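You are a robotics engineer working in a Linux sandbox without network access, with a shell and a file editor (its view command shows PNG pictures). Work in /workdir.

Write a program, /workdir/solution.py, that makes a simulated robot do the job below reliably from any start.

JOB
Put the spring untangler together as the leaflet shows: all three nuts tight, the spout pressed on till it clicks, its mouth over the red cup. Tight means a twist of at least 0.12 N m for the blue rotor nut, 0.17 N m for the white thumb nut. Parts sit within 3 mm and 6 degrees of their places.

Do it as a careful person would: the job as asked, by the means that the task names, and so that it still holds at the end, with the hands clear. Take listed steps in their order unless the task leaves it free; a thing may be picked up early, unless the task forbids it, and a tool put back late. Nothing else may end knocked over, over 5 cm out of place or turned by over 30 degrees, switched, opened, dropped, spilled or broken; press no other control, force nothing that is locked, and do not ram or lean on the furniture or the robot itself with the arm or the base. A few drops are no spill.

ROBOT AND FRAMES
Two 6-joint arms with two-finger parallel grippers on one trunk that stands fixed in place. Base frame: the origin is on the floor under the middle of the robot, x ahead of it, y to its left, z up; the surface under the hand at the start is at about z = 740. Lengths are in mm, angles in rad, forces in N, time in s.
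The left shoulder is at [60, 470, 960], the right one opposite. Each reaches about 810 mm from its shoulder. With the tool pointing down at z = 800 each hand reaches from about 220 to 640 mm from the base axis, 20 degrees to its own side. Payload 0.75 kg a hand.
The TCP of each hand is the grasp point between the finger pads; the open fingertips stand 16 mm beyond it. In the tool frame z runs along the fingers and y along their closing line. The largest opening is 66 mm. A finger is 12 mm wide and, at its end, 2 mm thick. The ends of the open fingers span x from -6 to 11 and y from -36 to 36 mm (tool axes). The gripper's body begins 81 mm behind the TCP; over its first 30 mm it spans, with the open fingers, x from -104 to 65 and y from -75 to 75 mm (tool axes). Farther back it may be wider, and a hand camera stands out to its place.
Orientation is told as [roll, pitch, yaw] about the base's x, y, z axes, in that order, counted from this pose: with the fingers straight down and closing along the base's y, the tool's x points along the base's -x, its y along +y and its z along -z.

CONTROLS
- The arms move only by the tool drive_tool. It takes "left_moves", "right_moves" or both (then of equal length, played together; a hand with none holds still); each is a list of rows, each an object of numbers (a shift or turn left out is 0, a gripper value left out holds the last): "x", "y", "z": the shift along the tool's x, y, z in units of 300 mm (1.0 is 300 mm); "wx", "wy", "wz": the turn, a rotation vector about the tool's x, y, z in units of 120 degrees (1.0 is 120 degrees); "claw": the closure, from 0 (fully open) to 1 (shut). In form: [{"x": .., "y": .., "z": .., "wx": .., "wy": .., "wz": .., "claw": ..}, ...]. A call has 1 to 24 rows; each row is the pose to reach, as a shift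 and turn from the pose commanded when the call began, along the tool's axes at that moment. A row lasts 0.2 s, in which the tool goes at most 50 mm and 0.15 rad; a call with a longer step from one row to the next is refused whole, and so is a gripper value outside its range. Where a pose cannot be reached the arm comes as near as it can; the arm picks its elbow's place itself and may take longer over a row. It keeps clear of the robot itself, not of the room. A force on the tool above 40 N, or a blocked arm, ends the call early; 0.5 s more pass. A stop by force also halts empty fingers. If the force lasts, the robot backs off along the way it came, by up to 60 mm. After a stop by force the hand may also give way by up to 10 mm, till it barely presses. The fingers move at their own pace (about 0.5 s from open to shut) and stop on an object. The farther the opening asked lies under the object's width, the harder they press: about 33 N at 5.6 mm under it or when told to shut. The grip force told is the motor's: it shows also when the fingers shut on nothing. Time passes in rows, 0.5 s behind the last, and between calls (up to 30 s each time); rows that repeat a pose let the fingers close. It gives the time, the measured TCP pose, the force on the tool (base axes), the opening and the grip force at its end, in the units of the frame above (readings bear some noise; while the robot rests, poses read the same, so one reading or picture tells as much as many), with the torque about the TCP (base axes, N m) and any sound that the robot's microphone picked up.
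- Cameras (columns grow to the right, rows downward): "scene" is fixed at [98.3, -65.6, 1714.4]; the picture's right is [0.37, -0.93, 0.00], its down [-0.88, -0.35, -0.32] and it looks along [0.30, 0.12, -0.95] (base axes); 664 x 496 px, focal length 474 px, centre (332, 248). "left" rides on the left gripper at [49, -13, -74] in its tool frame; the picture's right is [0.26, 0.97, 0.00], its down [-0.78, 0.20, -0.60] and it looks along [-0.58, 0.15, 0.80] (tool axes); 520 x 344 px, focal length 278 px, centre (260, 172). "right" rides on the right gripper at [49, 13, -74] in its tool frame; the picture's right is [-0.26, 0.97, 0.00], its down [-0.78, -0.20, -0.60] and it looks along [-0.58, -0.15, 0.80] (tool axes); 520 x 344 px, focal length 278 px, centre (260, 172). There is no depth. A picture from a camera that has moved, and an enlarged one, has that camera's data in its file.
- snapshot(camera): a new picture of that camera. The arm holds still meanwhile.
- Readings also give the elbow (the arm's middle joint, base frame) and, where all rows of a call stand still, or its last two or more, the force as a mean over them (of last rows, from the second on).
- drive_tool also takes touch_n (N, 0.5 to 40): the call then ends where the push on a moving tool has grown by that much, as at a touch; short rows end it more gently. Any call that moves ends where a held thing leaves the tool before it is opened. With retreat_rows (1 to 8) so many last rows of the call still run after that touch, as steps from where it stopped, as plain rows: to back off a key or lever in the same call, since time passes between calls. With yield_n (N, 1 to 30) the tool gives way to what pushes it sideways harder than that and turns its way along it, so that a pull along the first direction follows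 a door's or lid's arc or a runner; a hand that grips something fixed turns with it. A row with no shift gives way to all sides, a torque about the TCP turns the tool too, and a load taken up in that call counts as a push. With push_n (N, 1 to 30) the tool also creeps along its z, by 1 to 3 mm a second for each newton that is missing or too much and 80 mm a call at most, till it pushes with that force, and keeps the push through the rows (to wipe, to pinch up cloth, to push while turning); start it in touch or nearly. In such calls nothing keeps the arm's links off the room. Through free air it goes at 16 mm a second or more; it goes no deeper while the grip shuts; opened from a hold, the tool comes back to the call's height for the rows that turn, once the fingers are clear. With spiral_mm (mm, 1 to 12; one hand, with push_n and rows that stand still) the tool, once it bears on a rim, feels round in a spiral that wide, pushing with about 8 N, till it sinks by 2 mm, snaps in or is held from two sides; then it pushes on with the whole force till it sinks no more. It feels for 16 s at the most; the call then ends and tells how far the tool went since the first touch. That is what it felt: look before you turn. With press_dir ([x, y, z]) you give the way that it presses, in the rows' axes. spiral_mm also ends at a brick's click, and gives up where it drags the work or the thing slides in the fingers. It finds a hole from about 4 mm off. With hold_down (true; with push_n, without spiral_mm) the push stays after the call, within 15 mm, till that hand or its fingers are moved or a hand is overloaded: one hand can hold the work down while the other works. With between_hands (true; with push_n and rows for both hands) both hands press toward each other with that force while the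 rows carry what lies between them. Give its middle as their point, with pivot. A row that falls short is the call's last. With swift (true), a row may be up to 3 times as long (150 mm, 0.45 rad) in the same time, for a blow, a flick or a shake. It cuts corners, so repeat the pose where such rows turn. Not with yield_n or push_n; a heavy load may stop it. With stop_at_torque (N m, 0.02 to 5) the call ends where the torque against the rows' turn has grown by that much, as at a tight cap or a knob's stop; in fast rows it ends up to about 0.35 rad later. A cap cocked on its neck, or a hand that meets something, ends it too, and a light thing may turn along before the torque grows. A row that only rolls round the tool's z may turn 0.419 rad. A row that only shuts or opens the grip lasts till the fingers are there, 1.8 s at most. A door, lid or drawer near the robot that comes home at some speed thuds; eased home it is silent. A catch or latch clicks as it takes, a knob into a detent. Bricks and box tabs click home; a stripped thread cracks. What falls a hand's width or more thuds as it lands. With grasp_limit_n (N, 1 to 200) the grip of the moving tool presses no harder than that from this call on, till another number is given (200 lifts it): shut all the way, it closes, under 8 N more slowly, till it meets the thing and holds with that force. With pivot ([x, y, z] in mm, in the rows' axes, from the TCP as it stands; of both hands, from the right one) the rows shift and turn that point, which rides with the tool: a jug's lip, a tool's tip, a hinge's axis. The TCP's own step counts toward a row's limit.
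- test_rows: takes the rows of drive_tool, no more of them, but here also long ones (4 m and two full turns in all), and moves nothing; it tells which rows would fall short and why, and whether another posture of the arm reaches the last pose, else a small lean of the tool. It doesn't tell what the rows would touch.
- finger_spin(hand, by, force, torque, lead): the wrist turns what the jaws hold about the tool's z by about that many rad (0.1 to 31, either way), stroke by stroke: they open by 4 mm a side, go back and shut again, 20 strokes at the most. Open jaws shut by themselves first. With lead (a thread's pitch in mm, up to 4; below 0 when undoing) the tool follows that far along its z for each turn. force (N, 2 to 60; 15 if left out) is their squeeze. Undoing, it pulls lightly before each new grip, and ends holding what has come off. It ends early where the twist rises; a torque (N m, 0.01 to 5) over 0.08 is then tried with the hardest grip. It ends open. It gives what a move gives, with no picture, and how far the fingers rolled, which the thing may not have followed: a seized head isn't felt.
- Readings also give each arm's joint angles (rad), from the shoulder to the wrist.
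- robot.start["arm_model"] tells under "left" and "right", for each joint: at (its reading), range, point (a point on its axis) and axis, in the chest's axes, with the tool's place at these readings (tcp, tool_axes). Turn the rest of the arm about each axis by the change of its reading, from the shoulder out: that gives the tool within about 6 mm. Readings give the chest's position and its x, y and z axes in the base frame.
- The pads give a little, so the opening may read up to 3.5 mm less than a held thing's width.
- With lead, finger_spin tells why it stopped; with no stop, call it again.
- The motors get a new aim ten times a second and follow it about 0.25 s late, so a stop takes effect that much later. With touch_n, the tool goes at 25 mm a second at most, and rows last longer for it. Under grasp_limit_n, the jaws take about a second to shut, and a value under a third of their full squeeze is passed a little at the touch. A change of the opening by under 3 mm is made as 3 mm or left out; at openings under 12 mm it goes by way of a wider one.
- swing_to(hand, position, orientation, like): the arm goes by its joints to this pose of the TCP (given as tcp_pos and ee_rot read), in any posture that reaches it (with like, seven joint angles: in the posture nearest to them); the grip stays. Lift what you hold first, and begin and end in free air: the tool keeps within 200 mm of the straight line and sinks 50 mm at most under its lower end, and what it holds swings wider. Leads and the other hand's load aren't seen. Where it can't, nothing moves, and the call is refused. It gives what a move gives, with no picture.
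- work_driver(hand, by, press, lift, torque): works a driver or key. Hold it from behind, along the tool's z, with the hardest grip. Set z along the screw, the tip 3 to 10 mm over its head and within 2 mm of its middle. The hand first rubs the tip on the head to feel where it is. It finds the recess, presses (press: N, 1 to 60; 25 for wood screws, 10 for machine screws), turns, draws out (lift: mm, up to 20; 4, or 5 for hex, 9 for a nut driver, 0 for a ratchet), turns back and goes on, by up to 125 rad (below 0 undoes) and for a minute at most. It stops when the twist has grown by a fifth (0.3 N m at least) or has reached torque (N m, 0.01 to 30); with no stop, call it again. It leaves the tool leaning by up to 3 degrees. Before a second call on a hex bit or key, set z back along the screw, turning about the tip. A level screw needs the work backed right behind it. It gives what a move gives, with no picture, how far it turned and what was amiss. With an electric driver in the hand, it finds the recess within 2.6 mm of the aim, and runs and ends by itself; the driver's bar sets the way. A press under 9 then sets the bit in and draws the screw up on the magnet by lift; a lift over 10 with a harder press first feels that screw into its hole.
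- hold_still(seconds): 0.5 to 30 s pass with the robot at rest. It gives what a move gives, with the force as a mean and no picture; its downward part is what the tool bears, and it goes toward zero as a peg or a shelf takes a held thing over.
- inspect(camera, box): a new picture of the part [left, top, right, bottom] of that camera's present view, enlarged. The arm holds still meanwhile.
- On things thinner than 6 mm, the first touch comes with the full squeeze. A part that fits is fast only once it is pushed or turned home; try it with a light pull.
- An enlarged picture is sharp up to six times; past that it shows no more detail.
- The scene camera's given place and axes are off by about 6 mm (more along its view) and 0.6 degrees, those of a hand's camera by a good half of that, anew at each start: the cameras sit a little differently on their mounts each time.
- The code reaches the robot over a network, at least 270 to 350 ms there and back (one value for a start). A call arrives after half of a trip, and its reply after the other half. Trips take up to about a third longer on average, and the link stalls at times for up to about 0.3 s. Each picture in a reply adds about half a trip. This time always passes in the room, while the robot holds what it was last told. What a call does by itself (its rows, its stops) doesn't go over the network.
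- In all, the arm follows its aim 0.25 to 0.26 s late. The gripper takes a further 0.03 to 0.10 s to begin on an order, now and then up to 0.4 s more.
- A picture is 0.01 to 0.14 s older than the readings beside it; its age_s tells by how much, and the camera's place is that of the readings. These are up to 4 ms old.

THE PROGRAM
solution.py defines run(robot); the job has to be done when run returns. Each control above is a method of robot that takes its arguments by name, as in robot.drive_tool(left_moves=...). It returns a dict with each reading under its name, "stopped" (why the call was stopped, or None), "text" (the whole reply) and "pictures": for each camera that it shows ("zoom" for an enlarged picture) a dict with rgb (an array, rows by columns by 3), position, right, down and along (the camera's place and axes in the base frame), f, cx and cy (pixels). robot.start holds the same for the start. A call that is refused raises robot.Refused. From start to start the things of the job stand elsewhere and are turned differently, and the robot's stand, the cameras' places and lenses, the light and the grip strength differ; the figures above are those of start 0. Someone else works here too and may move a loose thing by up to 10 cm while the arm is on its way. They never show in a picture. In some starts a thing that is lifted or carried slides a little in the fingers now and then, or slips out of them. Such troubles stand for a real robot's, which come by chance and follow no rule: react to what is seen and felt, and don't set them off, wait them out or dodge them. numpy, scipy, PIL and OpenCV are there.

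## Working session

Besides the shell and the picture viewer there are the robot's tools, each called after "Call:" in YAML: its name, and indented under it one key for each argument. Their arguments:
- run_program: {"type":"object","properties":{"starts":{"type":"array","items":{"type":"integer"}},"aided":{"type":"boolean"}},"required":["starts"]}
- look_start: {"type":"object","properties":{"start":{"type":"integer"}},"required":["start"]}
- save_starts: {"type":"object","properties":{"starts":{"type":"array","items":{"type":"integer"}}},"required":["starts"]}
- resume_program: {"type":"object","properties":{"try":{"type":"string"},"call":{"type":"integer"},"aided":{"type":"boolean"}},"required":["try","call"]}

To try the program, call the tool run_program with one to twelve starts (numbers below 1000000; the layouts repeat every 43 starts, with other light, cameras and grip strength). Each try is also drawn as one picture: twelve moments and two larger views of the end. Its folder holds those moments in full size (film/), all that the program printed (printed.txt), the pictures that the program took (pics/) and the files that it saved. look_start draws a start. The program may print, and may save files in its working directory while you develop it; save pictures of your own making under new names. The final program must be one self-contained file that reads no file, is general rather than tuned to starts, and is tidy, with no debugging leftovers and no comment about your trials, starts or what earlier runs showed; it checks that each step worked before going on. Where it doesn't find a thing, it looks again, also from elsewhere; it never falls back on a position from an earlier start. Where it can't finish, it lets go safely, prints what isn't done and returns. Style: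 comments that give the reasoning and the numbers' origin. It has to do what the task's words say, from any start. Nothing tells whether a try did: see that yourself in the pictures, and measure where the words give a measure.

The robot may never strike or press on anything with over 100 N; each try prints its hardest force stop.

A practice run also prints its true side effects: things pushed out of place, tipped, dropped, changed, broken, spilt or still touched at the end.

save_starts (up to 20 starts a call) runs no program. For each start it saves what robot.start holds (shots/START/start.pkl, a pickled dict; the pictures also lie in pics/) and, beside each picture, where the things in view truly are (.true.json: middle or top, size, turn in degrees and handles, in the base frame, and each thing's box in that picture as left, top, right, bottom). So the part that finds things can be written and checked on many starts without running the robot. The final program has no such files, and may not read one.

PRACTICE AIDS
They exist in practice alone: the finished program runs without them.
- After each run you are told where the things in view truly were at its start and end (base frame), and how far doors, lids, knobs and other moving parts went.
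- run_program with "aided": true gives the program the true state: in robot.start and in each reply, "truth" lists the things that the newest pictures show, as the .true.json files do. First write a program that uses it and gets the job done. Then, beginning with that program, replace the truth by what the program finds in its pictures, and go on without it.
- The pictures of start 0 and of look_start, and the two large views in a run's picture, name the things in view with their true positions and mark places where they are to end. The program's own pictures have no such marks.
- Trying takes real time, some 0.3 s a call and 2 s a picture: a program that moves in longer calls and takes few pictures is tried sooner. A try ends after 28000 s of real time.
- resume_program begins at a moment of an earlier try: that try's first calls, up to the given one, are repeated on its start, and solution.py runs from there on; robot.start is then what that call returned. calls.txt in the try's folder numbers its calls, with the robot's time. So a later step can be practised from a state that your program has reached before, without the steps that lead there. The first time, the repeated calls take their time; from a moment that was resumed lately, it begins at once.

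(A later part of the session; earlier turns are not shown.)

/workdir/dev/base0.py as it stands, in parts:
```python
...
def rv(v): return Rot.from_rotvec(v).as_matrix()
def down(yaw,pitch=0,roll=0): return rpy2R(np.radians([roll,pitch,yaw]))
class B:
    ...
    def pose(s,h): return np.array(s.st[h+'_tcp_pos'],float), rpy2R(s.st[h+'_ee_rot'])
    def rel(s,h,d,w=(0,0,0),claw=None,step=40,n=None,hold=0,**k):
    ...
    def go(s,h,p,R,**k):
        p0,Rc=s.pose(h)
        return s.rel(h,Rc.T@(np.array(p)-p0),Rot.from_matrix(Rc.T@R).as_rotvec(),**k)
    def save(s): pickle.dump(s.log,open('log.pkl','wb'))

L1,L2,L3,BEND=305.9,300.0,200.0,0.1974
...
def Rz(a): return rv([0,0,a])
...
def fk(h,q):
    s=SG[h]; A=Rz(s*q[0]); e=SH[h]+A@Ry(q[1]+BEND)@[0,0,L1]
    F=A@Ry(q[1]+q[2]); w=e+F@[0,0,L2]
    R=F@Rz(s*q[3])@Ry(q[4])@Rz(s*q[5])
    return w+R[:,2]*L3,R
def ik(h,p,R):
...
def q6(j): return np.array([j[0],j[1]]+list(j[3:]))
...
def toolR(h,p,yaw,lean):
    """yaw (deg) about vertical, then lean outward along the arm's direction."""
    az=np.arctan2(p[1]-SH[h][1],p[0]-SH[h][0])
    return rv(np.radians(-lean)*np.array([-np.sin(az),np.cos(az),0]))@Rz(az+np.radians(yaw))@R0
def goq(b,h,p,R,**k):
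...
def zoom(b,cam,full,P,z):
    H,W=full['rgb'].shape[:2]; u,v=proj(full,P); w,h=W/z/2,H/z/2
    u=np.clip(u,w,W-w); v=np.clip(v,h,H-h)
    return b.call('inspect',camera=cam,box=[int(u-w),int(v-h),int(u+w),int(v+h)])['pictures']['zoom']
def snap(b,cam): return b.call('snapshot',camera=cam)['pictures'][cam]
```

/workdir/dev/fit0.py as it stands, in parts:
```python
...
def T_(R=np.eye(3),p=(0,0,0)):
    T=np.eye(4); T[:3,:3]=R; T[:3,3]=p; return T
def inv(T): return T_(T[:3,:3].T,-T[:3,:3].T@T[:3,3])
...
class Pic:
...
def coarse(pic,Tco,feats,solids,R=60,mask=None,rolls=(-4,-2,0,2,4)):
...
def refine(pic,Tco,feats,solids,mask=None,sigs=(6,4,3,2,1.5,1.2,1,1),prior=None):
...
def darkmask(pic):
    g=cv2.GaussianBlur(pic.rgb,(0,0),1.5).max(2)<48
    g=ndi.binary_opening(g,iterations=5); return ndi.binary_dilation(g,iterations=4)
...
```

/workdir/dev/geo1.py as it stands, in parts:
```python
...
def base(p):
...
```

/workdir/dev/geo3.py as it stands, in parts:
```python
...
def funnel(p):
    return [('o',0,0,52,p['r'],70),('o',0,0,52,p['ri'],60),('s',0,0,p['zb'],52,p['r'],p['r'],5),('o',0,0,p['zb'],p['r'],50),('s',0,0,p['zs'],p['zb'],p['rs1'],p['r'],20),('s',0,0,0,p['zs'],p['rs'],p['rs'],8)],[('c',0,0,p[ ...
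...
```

Call:
run_program:
  starts: [1]
  aided: true

```text
start 1: the program crashed; ended at 8 s after 8 calls; force stops 0; side effects: none; picture: runs/008_start1/film.png
truly, at the start (base frame, mm): untangler base middle [509.0, 28.0, 823.0], turned -103.0 degrees; orange rotor middle [313.0, 43.0, 748.0], turned 139.0 degrees; clear drum middle [512.0, 197.0, 775.0], turned -76.0 degrees; black drum lid middle [321.0, 164.0, 751.0], turned 96.0 degrees; red catch cup middle [393.0, -166.0, 764.0], turned -169.0 degrees; yellow funnel middle [576.0, -138.0, 766.0], turned 179.0 degrees; blue rotor nut middle [394.0, 42.0, 747.0], turned -60.0 degrees; white thumb nut middle [231.0, -199.0, 747.0], turned 34.0 degrees; white thumb nut middle [332.0, -125.0, 747.0], turned -126.0 degrees; grey outlet spout middle [293.0, -50.0, 749.0], turned 37.0 degrees; brass thumb nut middle [413.0, -283.0, 747.0], turned -90.0 degrees; ram bar middle [350.0, -340.0, 747.0], turned -90.0 degrees; peg board middle [509.0, -160.0, 759.0], turned -76.0 degrees; steel lever middle [280.0, -343.0, 754.0], turned 180.0 degrees; red spacer middle [473.0, -285.0, 750.0], turned -90.0 degrees; brass thumb nut middle [413.0, -343.0, 747.0], turned -90.0 degrees
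truly, at the end (base frame, mm): untangler base middle [509.0, 28.0, 823.0], turned -103.0 degrees; orange rotor middle [313.0, 43.0, 748.0], turned 139.0 degrees; clear drum middle [512.0, 197.0, 775.0], turned -76.0 degrees; black drum lid middle [321.0, 164.0, 751.0], turned 96.0 degrees; red catch cup middle [393.0, -166.0, 764.0], turned -169.0 degrees; yellow funnel middle [576.0, -138.0, 766.0], turned 179.0 degrees; blue rotor nut middle [394.0, 42.0, 747.0], turned -60.0 degrees; white thumb nut middle [231.0, -199.0, 747.0], turned 34.0 degrees; white thumb nut middle [332.0, -125.0, 747.0], turned -126.0 degrees; grey outlet spout middle [293.0, -50.0, 749.0], turned 37.0 degrees; steel lever middle [280.0, -343.0, 754.0], turned 180.0 degrees; black ball knob middle [280.0, -490.0, 753.0], turned -90.0 degrees; leaflet middle [739.0, 56.0, 873.0], turned -92.0 degrees; ram bar middle [350.0, -340.0, 747.0], turned -90.0 degrees; brass die middle [350.0, -490.0, 751.0], turned -90.0 degrees; brass thumb nut middle [413.0, -343.0, 747.0], turned -90.0 degrees
it found no way there; nothing moved
it found no way there; nothing moved
it found no way there; nothing moved
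it found no way there; nothing moved
[0.71 0.35 0.   1.32 0.   1.32 0.  ]
[ 0.05442059  0.23572145 -0.97029573]
Traceback (most recent call last):
  File "solution.py", line 106, in run
    goq(b,h,g-Rt[:,2]*90,R); snap(b,h); b.go(h,g-Rt[:,2]*40,R); b.go(h,g-Rt[:,2]*40,R); snap(b,h)
    ~~~^^^^^^^^^^^^^^^^^^^^
  File "solution.py", line 64, in goq
    assert qb is not None,(h,p)
           ^^^^^^^^^^^^^^
AssertionError: ('left', array([513.75048315,  42.91365142, 923.82661536]))
```

```bash
cd /workdir; cat > dev/sh.py <<'EOF'
import sys,glob,cv2,numpy as np
# usage: sh.py run cols scale pattern... 
run=sorted(glob.glob('/workdir/runs/%s*'%sys.argv[1]))[-1]; c=int(sys.argv[2]); k=float(sys.argv[3]); fs=[]
for p in sys.argv[4:]: fs+=sorted(glob.glob(run+'/'+p))
ims=[cv2.resize(cv2.imread(f),None,fx=k,fy=k,interpolation=cv2.INTER_AREA) for f in fs]
h=max(i.shape[0] for i in ims); w=max(i.shape[1] for i in ims); M=np.zeros((h*((len(ims)+c-1)//c),w*c,3),np.uint8)
for j,(i,f) in enumerate(zip(ims,fs)):
    cv2.putText(i,f.split('/')[-1][:-4],(3,12),0,.45,(0,255,255)); M[(j//c)*h:(j//c)*h+i.shape[0],(j%c)*w:(j%c)*w+i.shape[1]]=i
cv2.imwrite('/workdir/pics/a.png',M); print(len(fs),M.shape)
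EOF
python3 dev/sh.py 008 2 1 'pics/*zoom.png'
```

```text
Traceback (most recent call last):
  File "/workdir/dev/sh.py", line 6, in <module>
    h=max(i.shape[0] for i in ims); w=max(i.shape[1] for i in ims); M=np.zeros((h*((len(ims)+c-1)//c),w*c,3),np.uint8)
ValueError: max() iterable argument is empty
```

View /workdir/pics/a.png

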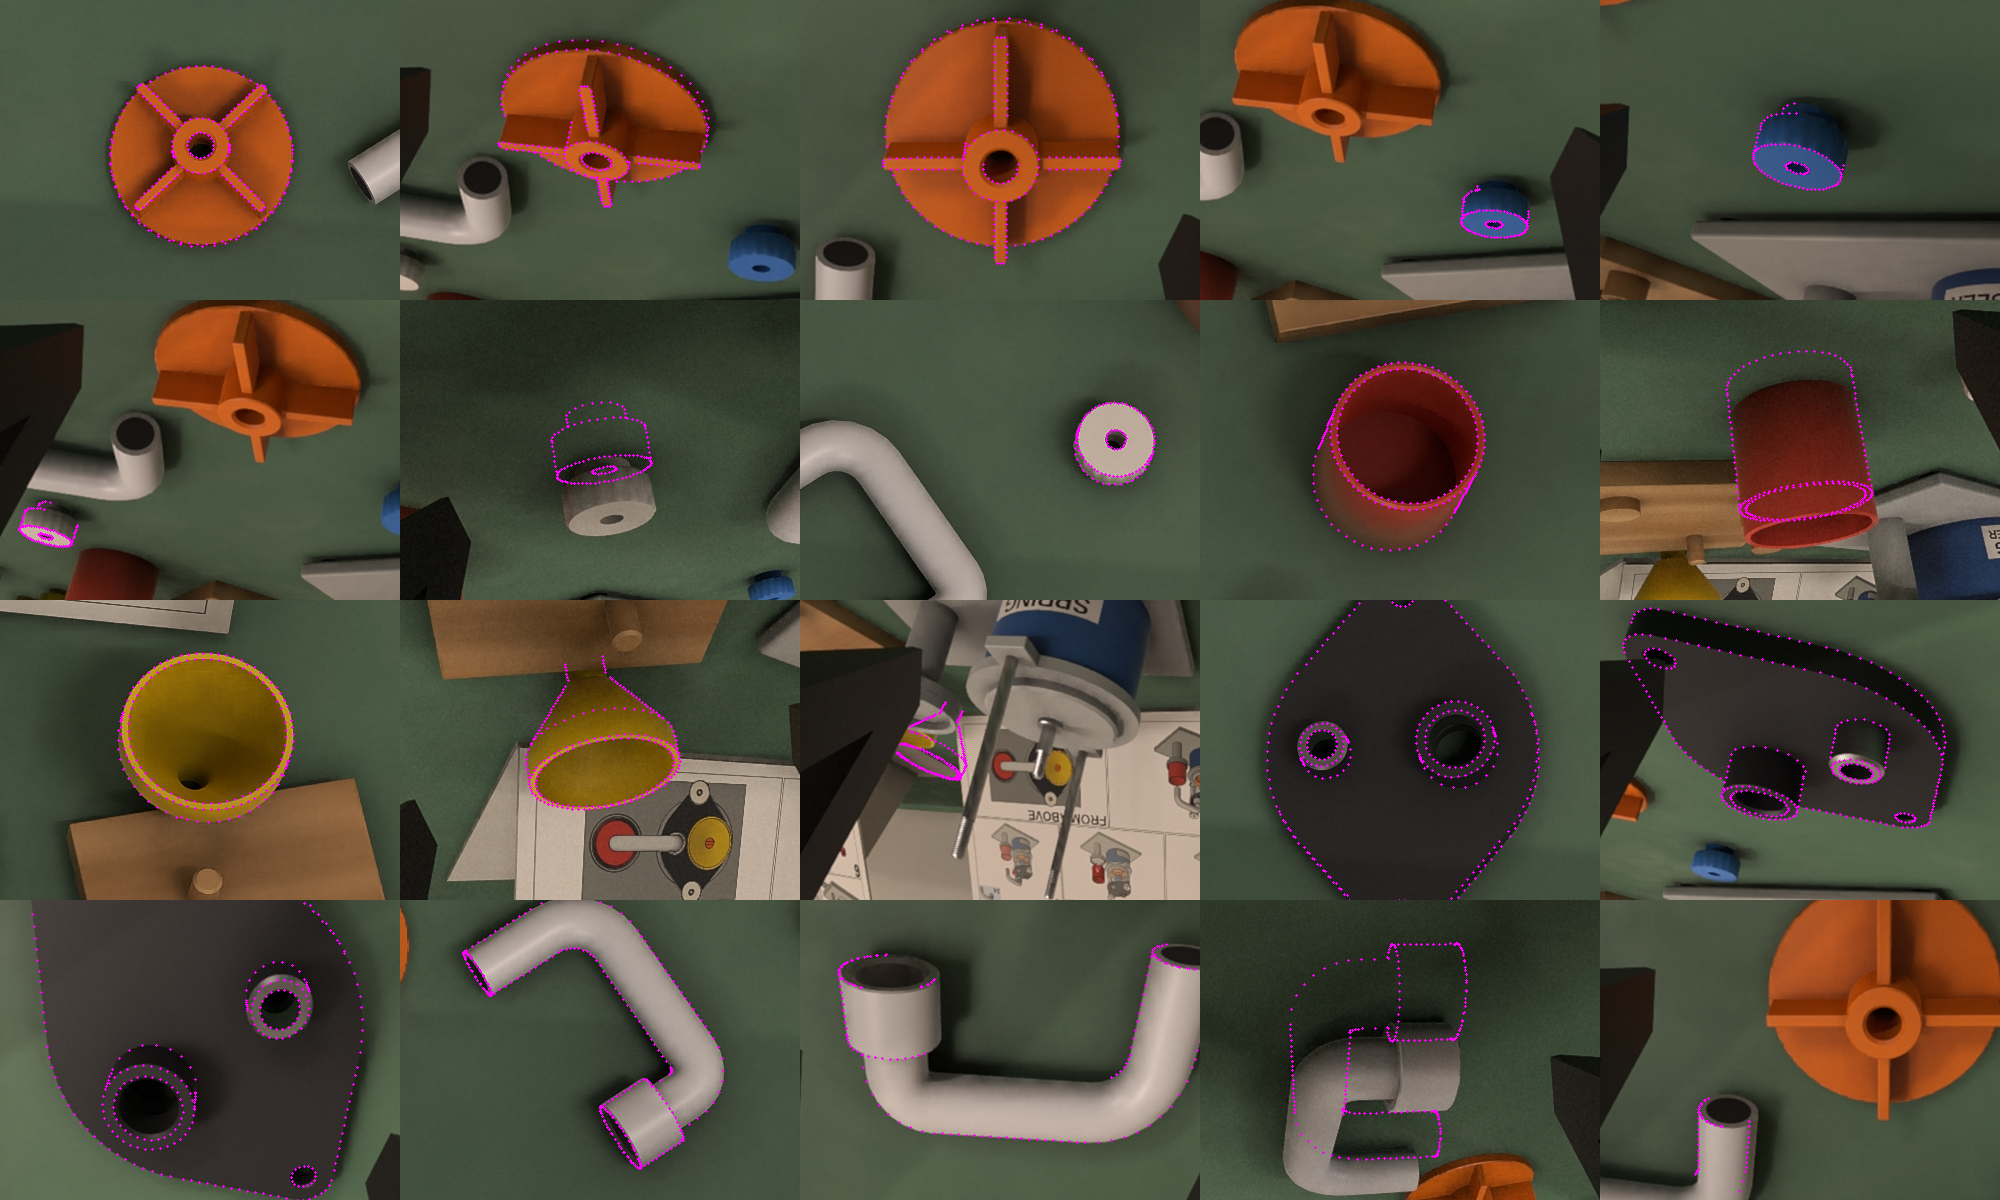

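```bash
cd /workdir; cat dev/base0.py > solution.py; cat >> solution.py <<'EOF'
def extra(r): return [l for l in r['text'].split('\n') if not l.startswith(('left_','right_','t:','chest','left joints','right joints'))]
def tr(r,n): return [(t['centre'],t['yaw'],t['tilt']) for t in r['truth'] if n in t['name']]
def run(robot):
    b=B(robot); h='left'
    goq(b,'right',np.array([250,-400,1100.]),down(0))
    f=snap(b,'scene'); 
    p=np.array([500,60,1080.]);v=f['position']-p; v/=np.linalg.norm(v)
    az=np.array([440,-410,0.]); z=az-v*(az@v); z/=np.linalg.norm(z)
    for x,claw in [(-v,0),(-v,1),(np.cross(v,z),1),(-np.cross(v,z),0.6)]:
        R=np.c_[x,np.cross(z,x),z]; print(ik(h,p,R))
        r=goq(b,h,p,R); print(extra(r))
        r=b.rel(h,[0,0,0],claw=claw,hold=3); print(r['left_opening'],r['left_finger_force'],np.round(r['left_joint angles'],2))
        f=snap(b,'scene'); zoom(b,'scene',f,p-z*70,3.2); snap(b,'left')
    p=np.array([430,100,1000.]); R=toolR(h,p,0,15); goq(b,h,p,R)
    E=rv(np.radians([-2.5,.3,1.2])); yaw=np.radians(-103); C=np.array([509,28,740])+Rz(yaw)@[58,0,0]
    Rt=toolR(h,C,0,28)
    g=C+[0,0,76]-np.array([-1,-2,3])
    R=E.T@Rt
    b.rel(h,[0,0,0],claw=0,hold=2)
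    goq(b,h,g-Rt[:,2]*130,R); snap(b,h); b.go(h,g-Rt[:,2]*40,R); b.go(h,g-Rt[:,2]*40,R); snap(b,h)
    r=b.go(h,g,R,step=10); r=b.go(h,g,R); snap(b,h); print(g,r['left_tcp_pos'],extra(r))
    r=b.rel(h,[0,0,0],claw=1,hold=4); print(r['left_opening'],r['left_finger_force'],tr(r,'base')); snap(b,h)
    for k in range(5):
        p,Rm=b.pose(h); r=b.rel(h,Rm.T@[-14,8,0],step=4); print(r['left_tcp_pos'],r['left_contact_force'],tr(r,'base'),extra(r))
    for k in range(4):
        p,Rm=b.pose(h); r=b.rel(h,Rm.T@[0,0,8],step=5); print(r['left_tcp_pos'],r['left_contact_force'],tr(r,'base'),extra(r))
    snap(b,h)
    for k in range(4):
        p,Rm=b.pose(h); r=b.rel(h,Rm.T@[0,0,-8],step=5); print(r['left_tcp_pos'],r['left_contact_force'],tr(r,'base'),extra(r))
    r=b.rel(h,[0,0,0],claw=0,hold=4); b.rel(h,[0,0,-110]); snap(b,'scene')
    b.save()
EOF
```

```text
(no output)
```

Call:
run_program:
  starts: [1]
  aided: true

```text
start 1: the program ran to its end; ended at 77 s after 52 calls; force stops 0; side effects: none; picture: runs/009_start1/film.png
truly, at the start (base frame, mm): untangler base middle [509.0, 28.0, 823.0], turned -103.0 degrees; orange rotor middle [313.0, 43.0, 748.0], turned 139.0 degrees; clear drum middle [512.0, 197.0, 775.0], turned -76.0 degrees; black drum lid middle [321.0, 164.0, 751.0], turned 96.0 degrees; red catch cup middle [393.0, -166.0, 764.0], turned -169.0 degrees; yellow funnel middle [576.0, -138.0, 766.0], turned 179.0 degrees; blue rotor nut middle [394.0, 42.0, 747.0], turned -60.0 degrees; white thumb nut middle [231.0, -199.0, 747.0], turned 34.0 degrees; white thumb nut middle [332.0, -125.0, 747.0], turned -126.0 degrees; grey outlet spout middle [293.0, -50.0, 749.0], turned 37.0 degrees; brass thumb nut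 middle [413.0, -283.0, 747.0], turned -90.0 degrees; ram bar middle [350.0, -340.0, 747.0], turned -90.0 degrees; peg board middle [509.0, -160.0, 759.0], turned -76.0 degrees; steel lever middle [280.0, -343.0, 754.0], turned 180.0 degrees; red spacer middle [473.0, -285.0, 750.0], turned -90.0 degrees; brass thumb nut middle [413.0, -343.0, 747.0], turned -90.0 degrees
truly, at the end (base frame, mm): untangler base middle [446.0, 67.0, 823.0], turned -105.0 degrees; orange rotor middle [313.0, 43.0, 748.0], turned 139.0 degrees; clear drum middle [512.0, 197.0, 775.0], turned -76.0 degrees; black drum lid middle [321.0, 164.0, 751.0], turned 96.0 degrees; red catch cup middle [393.0, -166.0, 764.0], turned -169.0 degrees; yellow funnel middle [576.0, -138.0, 766.0], turned 179.0 degrees; blue rotor nut middle [361.0, 56.0, 747.0], turned -72.0 degrees; white thumb nut middle [231.0, -199.0, 747.0], turned 34.0 degrees; white thumb nut middle [332.0, -125.0, 747.0], turned -126.0 degrees; grey outlet spout middle [293.0, -50.0, 749.0], turned 37.0 degrees; peg board middle [509.0, -160.0, 759.0], turned -76.0 degrees; leaflet middle [739.0, 56.0, 873.0], turned -92.0 degrees; steel lever middle [280.0, -343.0, 754.0], turned 180.0 degrees; black ball knob middle [280.0, -490.0, 753.0], turned -90.0 degrees; brass thumb nut middle [413.0, -283.0, 747.0], turned -90.0 degrees; ram bar middle [350.0, -340.0, 747.0], turned -90.0 degrees
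[0.69376722 0.41575668 1.82374886 2.93422288 0.96597705 2.89989199]
[]
66.1 0.0 [0.69 0.41 0.   1.84 2.94 0.97 2.9 ]
[0.69376722 0.41575668 1.82374886 2.93422288 0.96597705 2.89989199]
[]
0.0 25.7 [0.69 0.42 0.   1.83 2.94 0.96 2.9 ]
[0.69376722 0.41575668 1.82374886 2.93422288 0.96597705 1.32909566]
[]
0.0 25.9 [0.7  0.42 0.   1.83 2.94 0.97 1.32]
[ 0.69376722  0.41575668  1.82374886  2.93422288  0.96597705 -1.81249699]
[]
26.0 0.1 [ 0.69  0.42  0.    1.82  2.93  0.96 -1.8 ]
[496.95283885 -26.51346376 813.        ] [497.7, -27.7, 813.4] []
56.0 33.0 [([509.0, 28.0, 823.0], -103.0, 0)]
[488.6, -23.0, 812.6] [15.9, -18.0, -0.3] [([504.0, 32.0, 823.0], -104.0, 0)] []
[475.5, -13.5, 812.0] [15.6, -15.9, 0.0] [([493.0, 40.0, 823.0], -106.0, 0)] []
[464.0, -4.5, 811.8] [16.4, -16.4, 0.8] [([482.0, 48.0, 823.0], -107.0, 0)] []
[450.7, 4.8, 811.4] [13.1, -13.1, -1.0] [([470.0, 57.0, 823.0], -107.0, 0)] []
[436.9, 13.4, 811.0] [15.6, -13.7, -0.4] [([457.0, 65.0, 823.0], -108.0, 0)] []
[433.9, 14.6, 811.3] [11.0, -9.5, -5.9] [([454.0, 66.0, 823.0], -108.0, 0)] []
[429.9, 15.9, 811.4] [12.3, -13.1, -9.4] [([450.0, 67.0, 823.0], -108.0, 0)] []
[425.7, 17.2, 812.0] [10.4, -11.9, -10.9] [([446.0, 69.0, 823.0], -108.0, 0)] []
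[422.4, 18.0, 812.0] [10.9, -13.9, -13.3] [([443.0, 69.0, 823.0], -108.0, 0)] []
[423.6, 18.0, 812.7] [8.5, -11.5, -7.1] [([443.0, 70.0, 824.0], -108.0, 0)] []
[425.7, 17.7, 813.5] [4.0, -3.6, -3.6] [([445.0, 70.0, 824.0], -107.0, 1)] []
[428.0, 16.5, 814.7] [0.8, 0.8, -0.6] [([446.0, 69.0, 825.0], -106.0, 1)] []
[428.6, 14.4, 812.2] [-1.7, 2.7, 0.0] [([446.0, 67.0, 823.0], -105.0, 0)] []
```

```bash
cd /workdir; python3 dev/sh.py 009 2 1 'pics/*zoom.png'; cp pics/a.png pics/b.png; python3 dev/sh.py 009 3 1 'pics/0[01]*left.png' 'pics/02*left.png' 'pics/03*left.png'
```

```text
4 (992, 1328, 3)
8 (1032, 1560, 3)
```

View /workdir/pics/b.png

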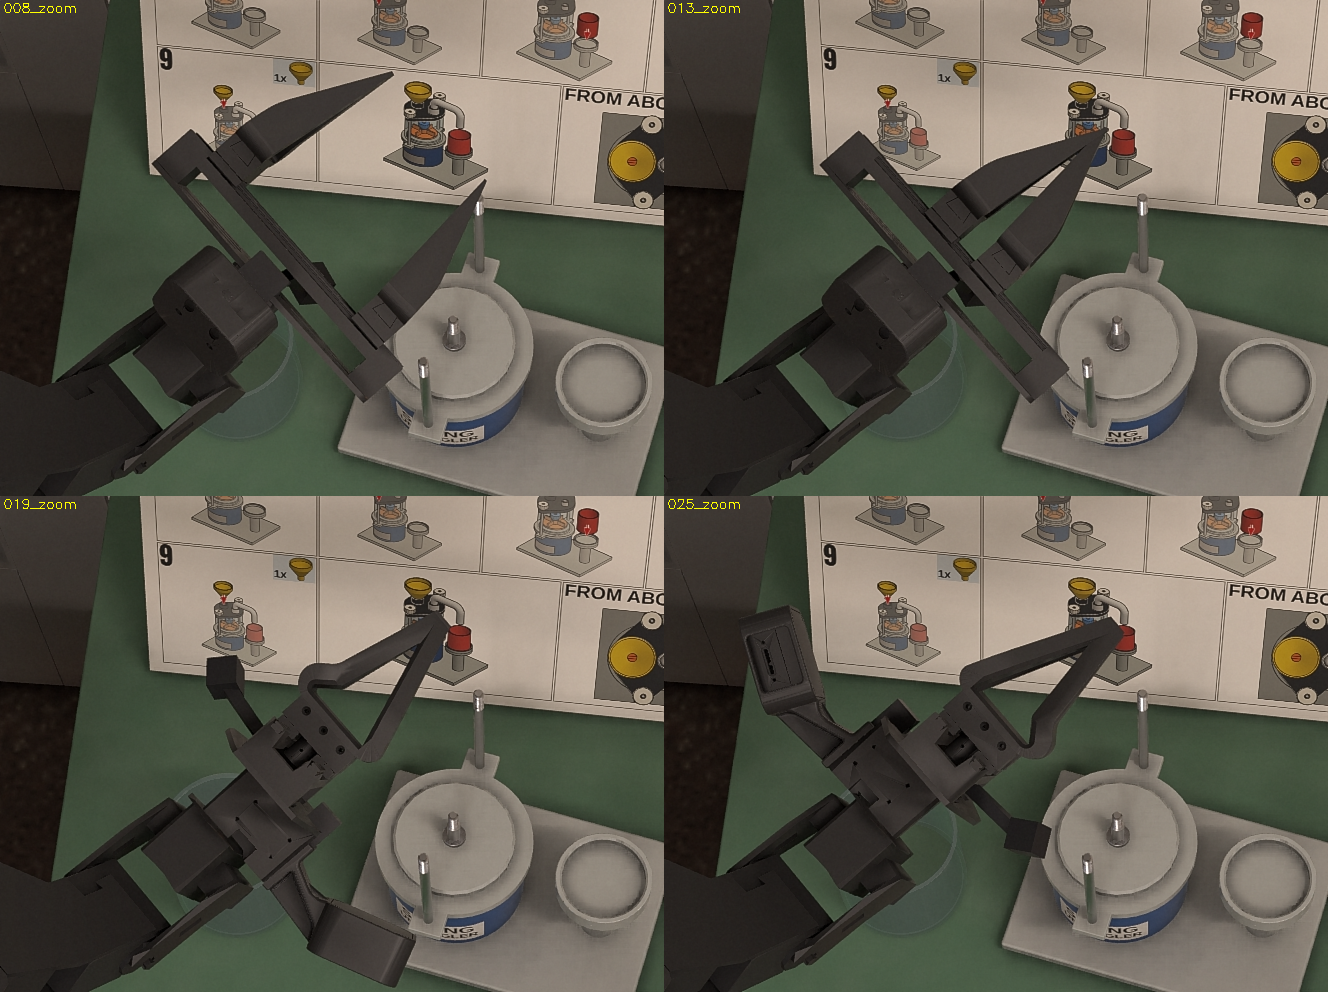

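```bash
cd /workdir; cat > dev/an2.py <<'EOF'
import sys; sys.path.insert(0,'/workdir/dev')
from base0 import *
import geo1, glob
from fit0 import *
from scipy.optimize import least_squares
np.set_printoptions(suppress=True,linewidth=200)
for h in ['left','right']:
    Ms=[]
    for i in range(20):
        s=pickle.load(open(f'shots/{i}/start.pkl','rb')); p,R=fk(h,q6(s['arm_model'][h]['at'])); Ms.append(inv(T_(R,p))@Pic(s['pictures'][h]).T)
    Ms=np.array(Ms); print(h,Ms[:,:3,3].mean(0).round(2),Ms[:,:3,3].std(0).round(2),Ms[:,:3,:3].mean(0).round(4).T.tolist(),Ms[:,:3,:3].std(0).max())
    globals()['M'+h]=T_(Rot.from_matrix(Ms[:,:3,:3]).mean().as_matrix(),Ms[:,:3,3].mean(0))
out=pickle.load(open(sorted(glob.glob('runs/*/fr.pkl'))[-1],'rb'))
par=pickle.load(open('dev/geo2.pkl','rb'))[0]; par.update(zh=78,zhf=72); F,S=geo1.base(par)
Tb=T_(rv([0,0,np.radians(-103)]),np.array([509,28,740])-rv([0,0,np.radians(-103)])@[34,0,0])
T=None; A=[]
for j,k,q,qm,f,t,p,e,pic in out:
    if pic:
        pc=Pic(pic); m=darkmask(pc)
        if T is None: T=coarse(pc,inv(pc.T)@Tb,F,S,mask=m)
        else: T=coarse(pc,inv(pc.T)@Er@Tb,F,S,mask=m,R=12,rolls=(0,))
        T,a,b_=refine(pc,T,F,S,m); Er=pc.T@T@inv(Tb); W=Tb@inv(T)@inv(Mleft); Wr=pc.T@inv(Mleft)
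        A.append(np.r_[j,k,W[:3,3]-Wr[:3,3],np.degrees(Rot.from_matrix(W[:3,:3]@Wr[:3,:3].T).as_rotvec()),Wr[:3,3]-p,1000*(ik('left',Wr[:3,3],Wr[:3,:3])-qm)])
A=np.array(A); print(A[:20].round(2)); print(A[:,2:].std(0).round(2))
EOF
python3 dev/an2.py
```

```text
left [ 48.65 -12.79 -74.04] [0.42 0.46 0.16] [[0.2565, 0.9665, 0.0003], [-0.7752, 0.2059, -0.5972], [-0.5773, 0.153, 0.8021]] 0.00104600044291089
right [ 49.12  12.27 -74.29] [0.84 0.71 0.13] [[-0.257, 0.9664, -0.0002], [-0.7752, -0.2062, -0.5972], [-0.5772, -0.1533, 0.8021]] 0.001016097310561387
[[ 0.    1.    2.03 -1.96  1.3  -2.54  0.13  0.68  0.22 -0.45 -0.31  0.87  1.3  -3.82 -0.76  1.97  1.46]
 [ 0.    3.    1.9  -2.09  1.51 -2.5   0.15  0.71  0.42 -0.48 -0.28  0.49  0.94 -3.07  1.06  1.85  1.17]
 [ 0.    5.    1.88 -1.98  1.7  -2.48  0.21  0.69  0.11 -0.74 -0.5   0.96  1.5  -2.3   0.28  1.18  1.52]
 [ 0.    3.    2.05 -2.09  1.48 -2.49  0.2   0.71  0.2  -0.49 -0.36  0.62  1.12 -2.79 -0.13  1.28  1.81]
 [ 0.    1.    2.14 -2.16  1.6  -2.5   0.14  0.66  0.05 -0.47 -0.53 -0.3   1.09 -0.49  0.8  -0.27  1.28]
 [ 0.   -1.    2.19 -2.04  1.21 -2.49  0.1   0.69 -0.06 -0.5  -0.16 -0.41 -0.48 -1.19  0.78  1.37  0.41]
 [ 0.   -3.    2.16 -1.67  1.4  -2.49  0.09  0.62 -0.09 -0.74 -0.26  1.31  0.28 -3.71  0.63  2.42  2.45]
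 [ 0.   -5.    2.05 -2.03  1.49 -2.5   0.06  0.67  0.42 -0.44 -0.34  0.71  0.28 -1.14  0.5   0.37  2.16]
 [ 0.   -3.    2.15 -1.99  1.51 -2.54  0.07  0.64  0.35 -0.39 -0.33 -0.02 -0.03 -0.28  0.43 -0.28  0.59]
 [ 0.   -1.    2.21 -1.93  1.57 -2.53  0.1   0.65  0.14 -0.56 -0.37 -0.14  0.51 -2.79  0.22  1.39  0.96]
 [ 1.    1.    1.98 -2.12  1.63 -2.5   0.1   0.69  0.13 -0.42 -0.5   0.19  1.42 -2.31  0.09  1.63  1.12]
 [ 1.    3.    2.1  -1.83  1.71 -2.51  0.13  0.69  0.28 -0.83 -0.62 -0.15  0.85 -2.56 -0.35  1.44  2.37]
 [ 1.    5.    1.84 -2.03  1.39 -2.49  0.12  0.72  0.28 -0.28 -0.68 -0.68  2.27 -2.58  0.89  3.18 -0.03]
 [ 1.    3.    2.01 -1.94  1.37 -2.52  0.13  0.68  0.12 -0.52 -0.33 -0.38  0.07 -2.71  0.8   1.61  0.12]
 [ 1.    1.    2.32 -2.    1.48 -2.52  0.13  0.7  -0.05 -0.29 -0.48  0.11 -1.15  0.4   0.23 -0.75  0.16]
 [ 1.   -1.    2.04 -1.94  1.51 -2.46  0.12  0.69  0.2  -0.67 -0.55  0.19  1.22 -2.32 -0.2   1.22  0.62]
 [ 1.   -3.    2.22 -2.02  1.5  -2.46  0.07  0.7   0.11 -0.62 -0.44  0.31 -0.59 -1.12  1.06 -0.26  0.28]
 [ 1.   -5.    1.98 -2.03  1.54 -2.51  0.11  0.66  0.27 -0.29 -0.55  0.23  2.19 -3.15 -0.53  2.61  0.37]
 [ 1.   -3.    2.09 -2.09  1.74 -2.52  0.13  0.67  0.22 -0.39 -0.38  0.33  0.88 -2.25 -0.7   1.08  0.38]
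 [ 1.   -1.    2.11 -1.94  1.44 -2.49  0.1   0.67  0.04 -0.55 -0.13  0.6   1.26 -2.97 -0.33  2.47  0.83]]
[0.11 0.12 0.13 0.02 0.02 0.03 0.14 0.17 0.14 0.42 0.88 1.17 0.61 0.89 0.62]
```

```bash
cd /workdir
python3 - <<'EOF'
import pickle,json,numpy as np,cv2,collections
np.set_printoptions(suppress=True,precision=2,linewidth=200)
D=collections.defaultdict(list); G=[]
for i in range(20):
    s=pickle.load(open(f'/workdir/shots/{i}/start.pkl','rb'))
    for c in ['scene','left','right']:
        im=cv2.GaussianBlur(s['pictures'][c]['rgb'],(0,0),.7).astype(float); l=np.log(im+6)
        f=np.dstack([l[...,0]-l[...,1],l[...,2]-l[...,1],l.mean(2)])
        g=(f[...,0]<-.04)&(f[...,1]<-.12)&(f[...,2]>3.5)
        m=np.median(f[g],0); G.append(np.r_[m,np.percentile(f[g],[5,95],axis=0).ravel()-np.r_[m,m],np.median(abs(cv2.Laplacian(s['pictures'][c]['rgb'][...,1].astype(float),-1))[g])])
        for t in json.load(open(f'/workdir/shots/{i}/pics/000_{c}.true.json'))['things']:
            a,b,cc,d=t['box']; w,h=cc-a,d-b
            p=(f-m)[b+h//4:d-h//4,a+w//4:cc-w//4].reshape(-1,3)
            if len(p)>8: D[t['name']].append(np.median(p,0))
G=np.array(G); print(G.min(0),np.median(G,0),G.max(0),sep='\n')
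for k,v in D.items():
    v=np.array(v); 
    if len(v)>4: print(k,len(v),*np.percentile(v,[15,50,85],axis=0))
EOF
```

```text
Traceback (most recent call last):
  File "<stdin>", line 12, in <module>
KeyError: 'box'
```

```bash
cd /workdir; python3 - <<'EOF'
import pickle,json,numpy as np,cv2,collections
np.set_printoptions(suppress=True,precision=2,linewidth=200)
D=collections.defaultdict(list); G=[]; info={}
for i in range(20):
    s=pickle.load(open(f'/workdir/shots/{i}/start.pkl','rb'))
    for c in ['scene','left','right']:
        im=cv2.GaussianBlur(s['pictures'][c]['rgb'],(0,0),.7).astype(float); l=np.log(im+6)
        f=np.dstack([l[...,0]-l[...,1],l[...,2]-l[...,1],l.mean(2)])
        g=(f[...,0]<-.04)&(f[...,1]<-.12)&(f[...,2]>3.5)
        m=np.median(f[g],0); G.append(np.r_[m,np.percentile(f[g],[5,95],axis=0).ravel()-np.r_[m,m],np.median(abs(cv2.Laplacian(s['pictures'][c]['rgb'][...,1].astype(float),-1))[g])])
        for t in json.load(open(f'/workdir/shots/{i}/pics/000_{c}.true.json'))['things']:
            info.setdefault(t['name'],[]).append(t)
            if 'box' not in t: continue
            a,b,cc,d=t['box']; w,h=cc-a,d-b
            p=(f-m)[b+h//4:d-h//4,a+w//4:cc-w//4].reshape(-1,3)
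            if len(p)>8: D[t['name']].append(np.median(p,0))
G=np.array(G); print(G.min(0),np.median(G,0),G.max(0),sep='\n')
for k,v in D.items():
    v=np.array(v); 
    if len(v)>4: print(k,len(v),*np.percentile(v,[15,50,85],axis=0))
for k,v in info.items():
    c=np.array([t['centre'] for t in v if 'centre' in t]); 
    print(k,v[0].get('size'),c.min(0) if len(c) else v[0],c.max(0) if len(c) else '')
EOF
```

```text
[-0.26 -0.3   4.08 -0.04 -0.08 -0.55  0.03  0.02  0.07  2.  ]
[-0.19 -0.23  4.51 -0.03 -0.03 -0.33  0.06  0.04  0.17  3.  ]
[-0.11 -0.17  4.98 -0.02 -0.01 -0.21  0.09  0.12  0.31  6.  ]
untangler base 60 [ 0.22  0.14 -0.78] [0.23 0.16 0.2 ] [0.25 0.18 0.39]
orange rotor 40 [ 0.68 -0.77 -0.3 ] [ 0.88 -0.61 -0.19] [ 0.92 -0.22 -0.05]
clear drum 43 [ 0.01  0.01 -0.13] [0.05 0.13 0.04] [0.08 0.16 0.2 ]
black drum lid 45 [ 0.22  0.19 -0.77] [ 0.23  0.2  -0.66] [ 0.25  0.22 -0.57]
red catch cup 38 [ 1.13 -0.04 -1.31] [ 1.27  0.02 -0.93] [ 1.48  0.06 -0.68]
yellow funnel 45 [ 0.41 -1.92 -0.76] [ 0.46 -1.74 -0.55] [ 0.47 -1.18 -0.26]
blue rotor nut 36 [-0.35  0.63  0.14] [-0.31  0.64  0.2 ] [-0.26  0.67  0.3 ]
white thumb nut 76 [0.23 0.15 0.75] [0.25 0.15 0.83] [0.26 0.16 0.89]
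grey outlet spout 43 [ 0.02  0.01 -0.13] [ 0.16  0.03 -0.04] [0.24 0.18 0.51]
brass thumb nut 51 [ 0.46 -0.83 -0.09] [ 0.49 -0.76 -0.01] [ 0.5  -0.68  0.05]
peg board 51 [ 0.46 -0.22  0.18] [ 0.48 -0.2   0.27] [ 0.5  -0.18  0.34]
ram bar 38 [0.22 0.16 0.1 ] [0.24 0.18 0.67] [0.25 0.19 0.74]
steel lever 27 [ 0.05  0.04 -0.13] [ 0.12  0.07 -0.05] [0.2  0.17 0.18]
red spacer 31 [ 1.24  0.06 -0.48] [ 1.32  0.08 -0.4 ] [ 1.38  0.12 -0.13]
return spring 9 [0.18 0.15 0.24] [0.2  0.18 0.4 ] [0.21 0.2  0.58]
untangler base [184.0, 124.0, 166.0] [460. -64. 823.] [555. 113. 823.]
orange rotor [58.0, 56.0, 16.0] [239. -66. 748.] [454. 209. 748.]
clear drum [80.0, 80.0, 70.0] [437. 110. 775.] [593. 300. 775.]
black drum lid [86.0, 122.0, 22.0] [284. 118. 751.] [450. 319. 751.]
red catch cup [48.0, 48.0, 48.0] [ 262. -275.  764.] [433. -51. 764.]
yellow funnel [56.0, 56.0, 52.0] [ 270. -212.  758.] [620.  24. 778.]
blue rotor nut [24.0, 23.0, 14.0] [ 224. -185.  747.] [615. 245. 747.]
white thumb nut [25.0, 24.0, 15.0] [ 226. -295.  747.] [571. 303. 747.]
grey outlet spout [87.0, 22.0, 49.0] [ 293. -252.  749.] [574. 136. 758.]
brass thumb nut [27.0, 26.0, 15.0] [ 413. -443.  747.] [ 463. -233.  747.]
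peg board [98.0, 124.0, 38.0] [ 472. -204.  759.] [558. -64. 759.]
ram bar [140.0, 30.0, 14.0] [ 350. -440.  747.] [ 400. -290.  747.]
steel lever [14.0, 125.0, 27.0] [ 280. -393.  754.] [ 330. -293.  754.]
red spacer [26.0, 25.0, 21.0] [ 473. -440.  750.] [ 523. -235.  750.]
return spring [18.0, 18.0, 45.0] [ 530. -440.  762.] [ 580. -235.  762.]
leaflet [420.0, 193.0, 265.0] [738.  66. 873.] [738.  66. 873.]
```

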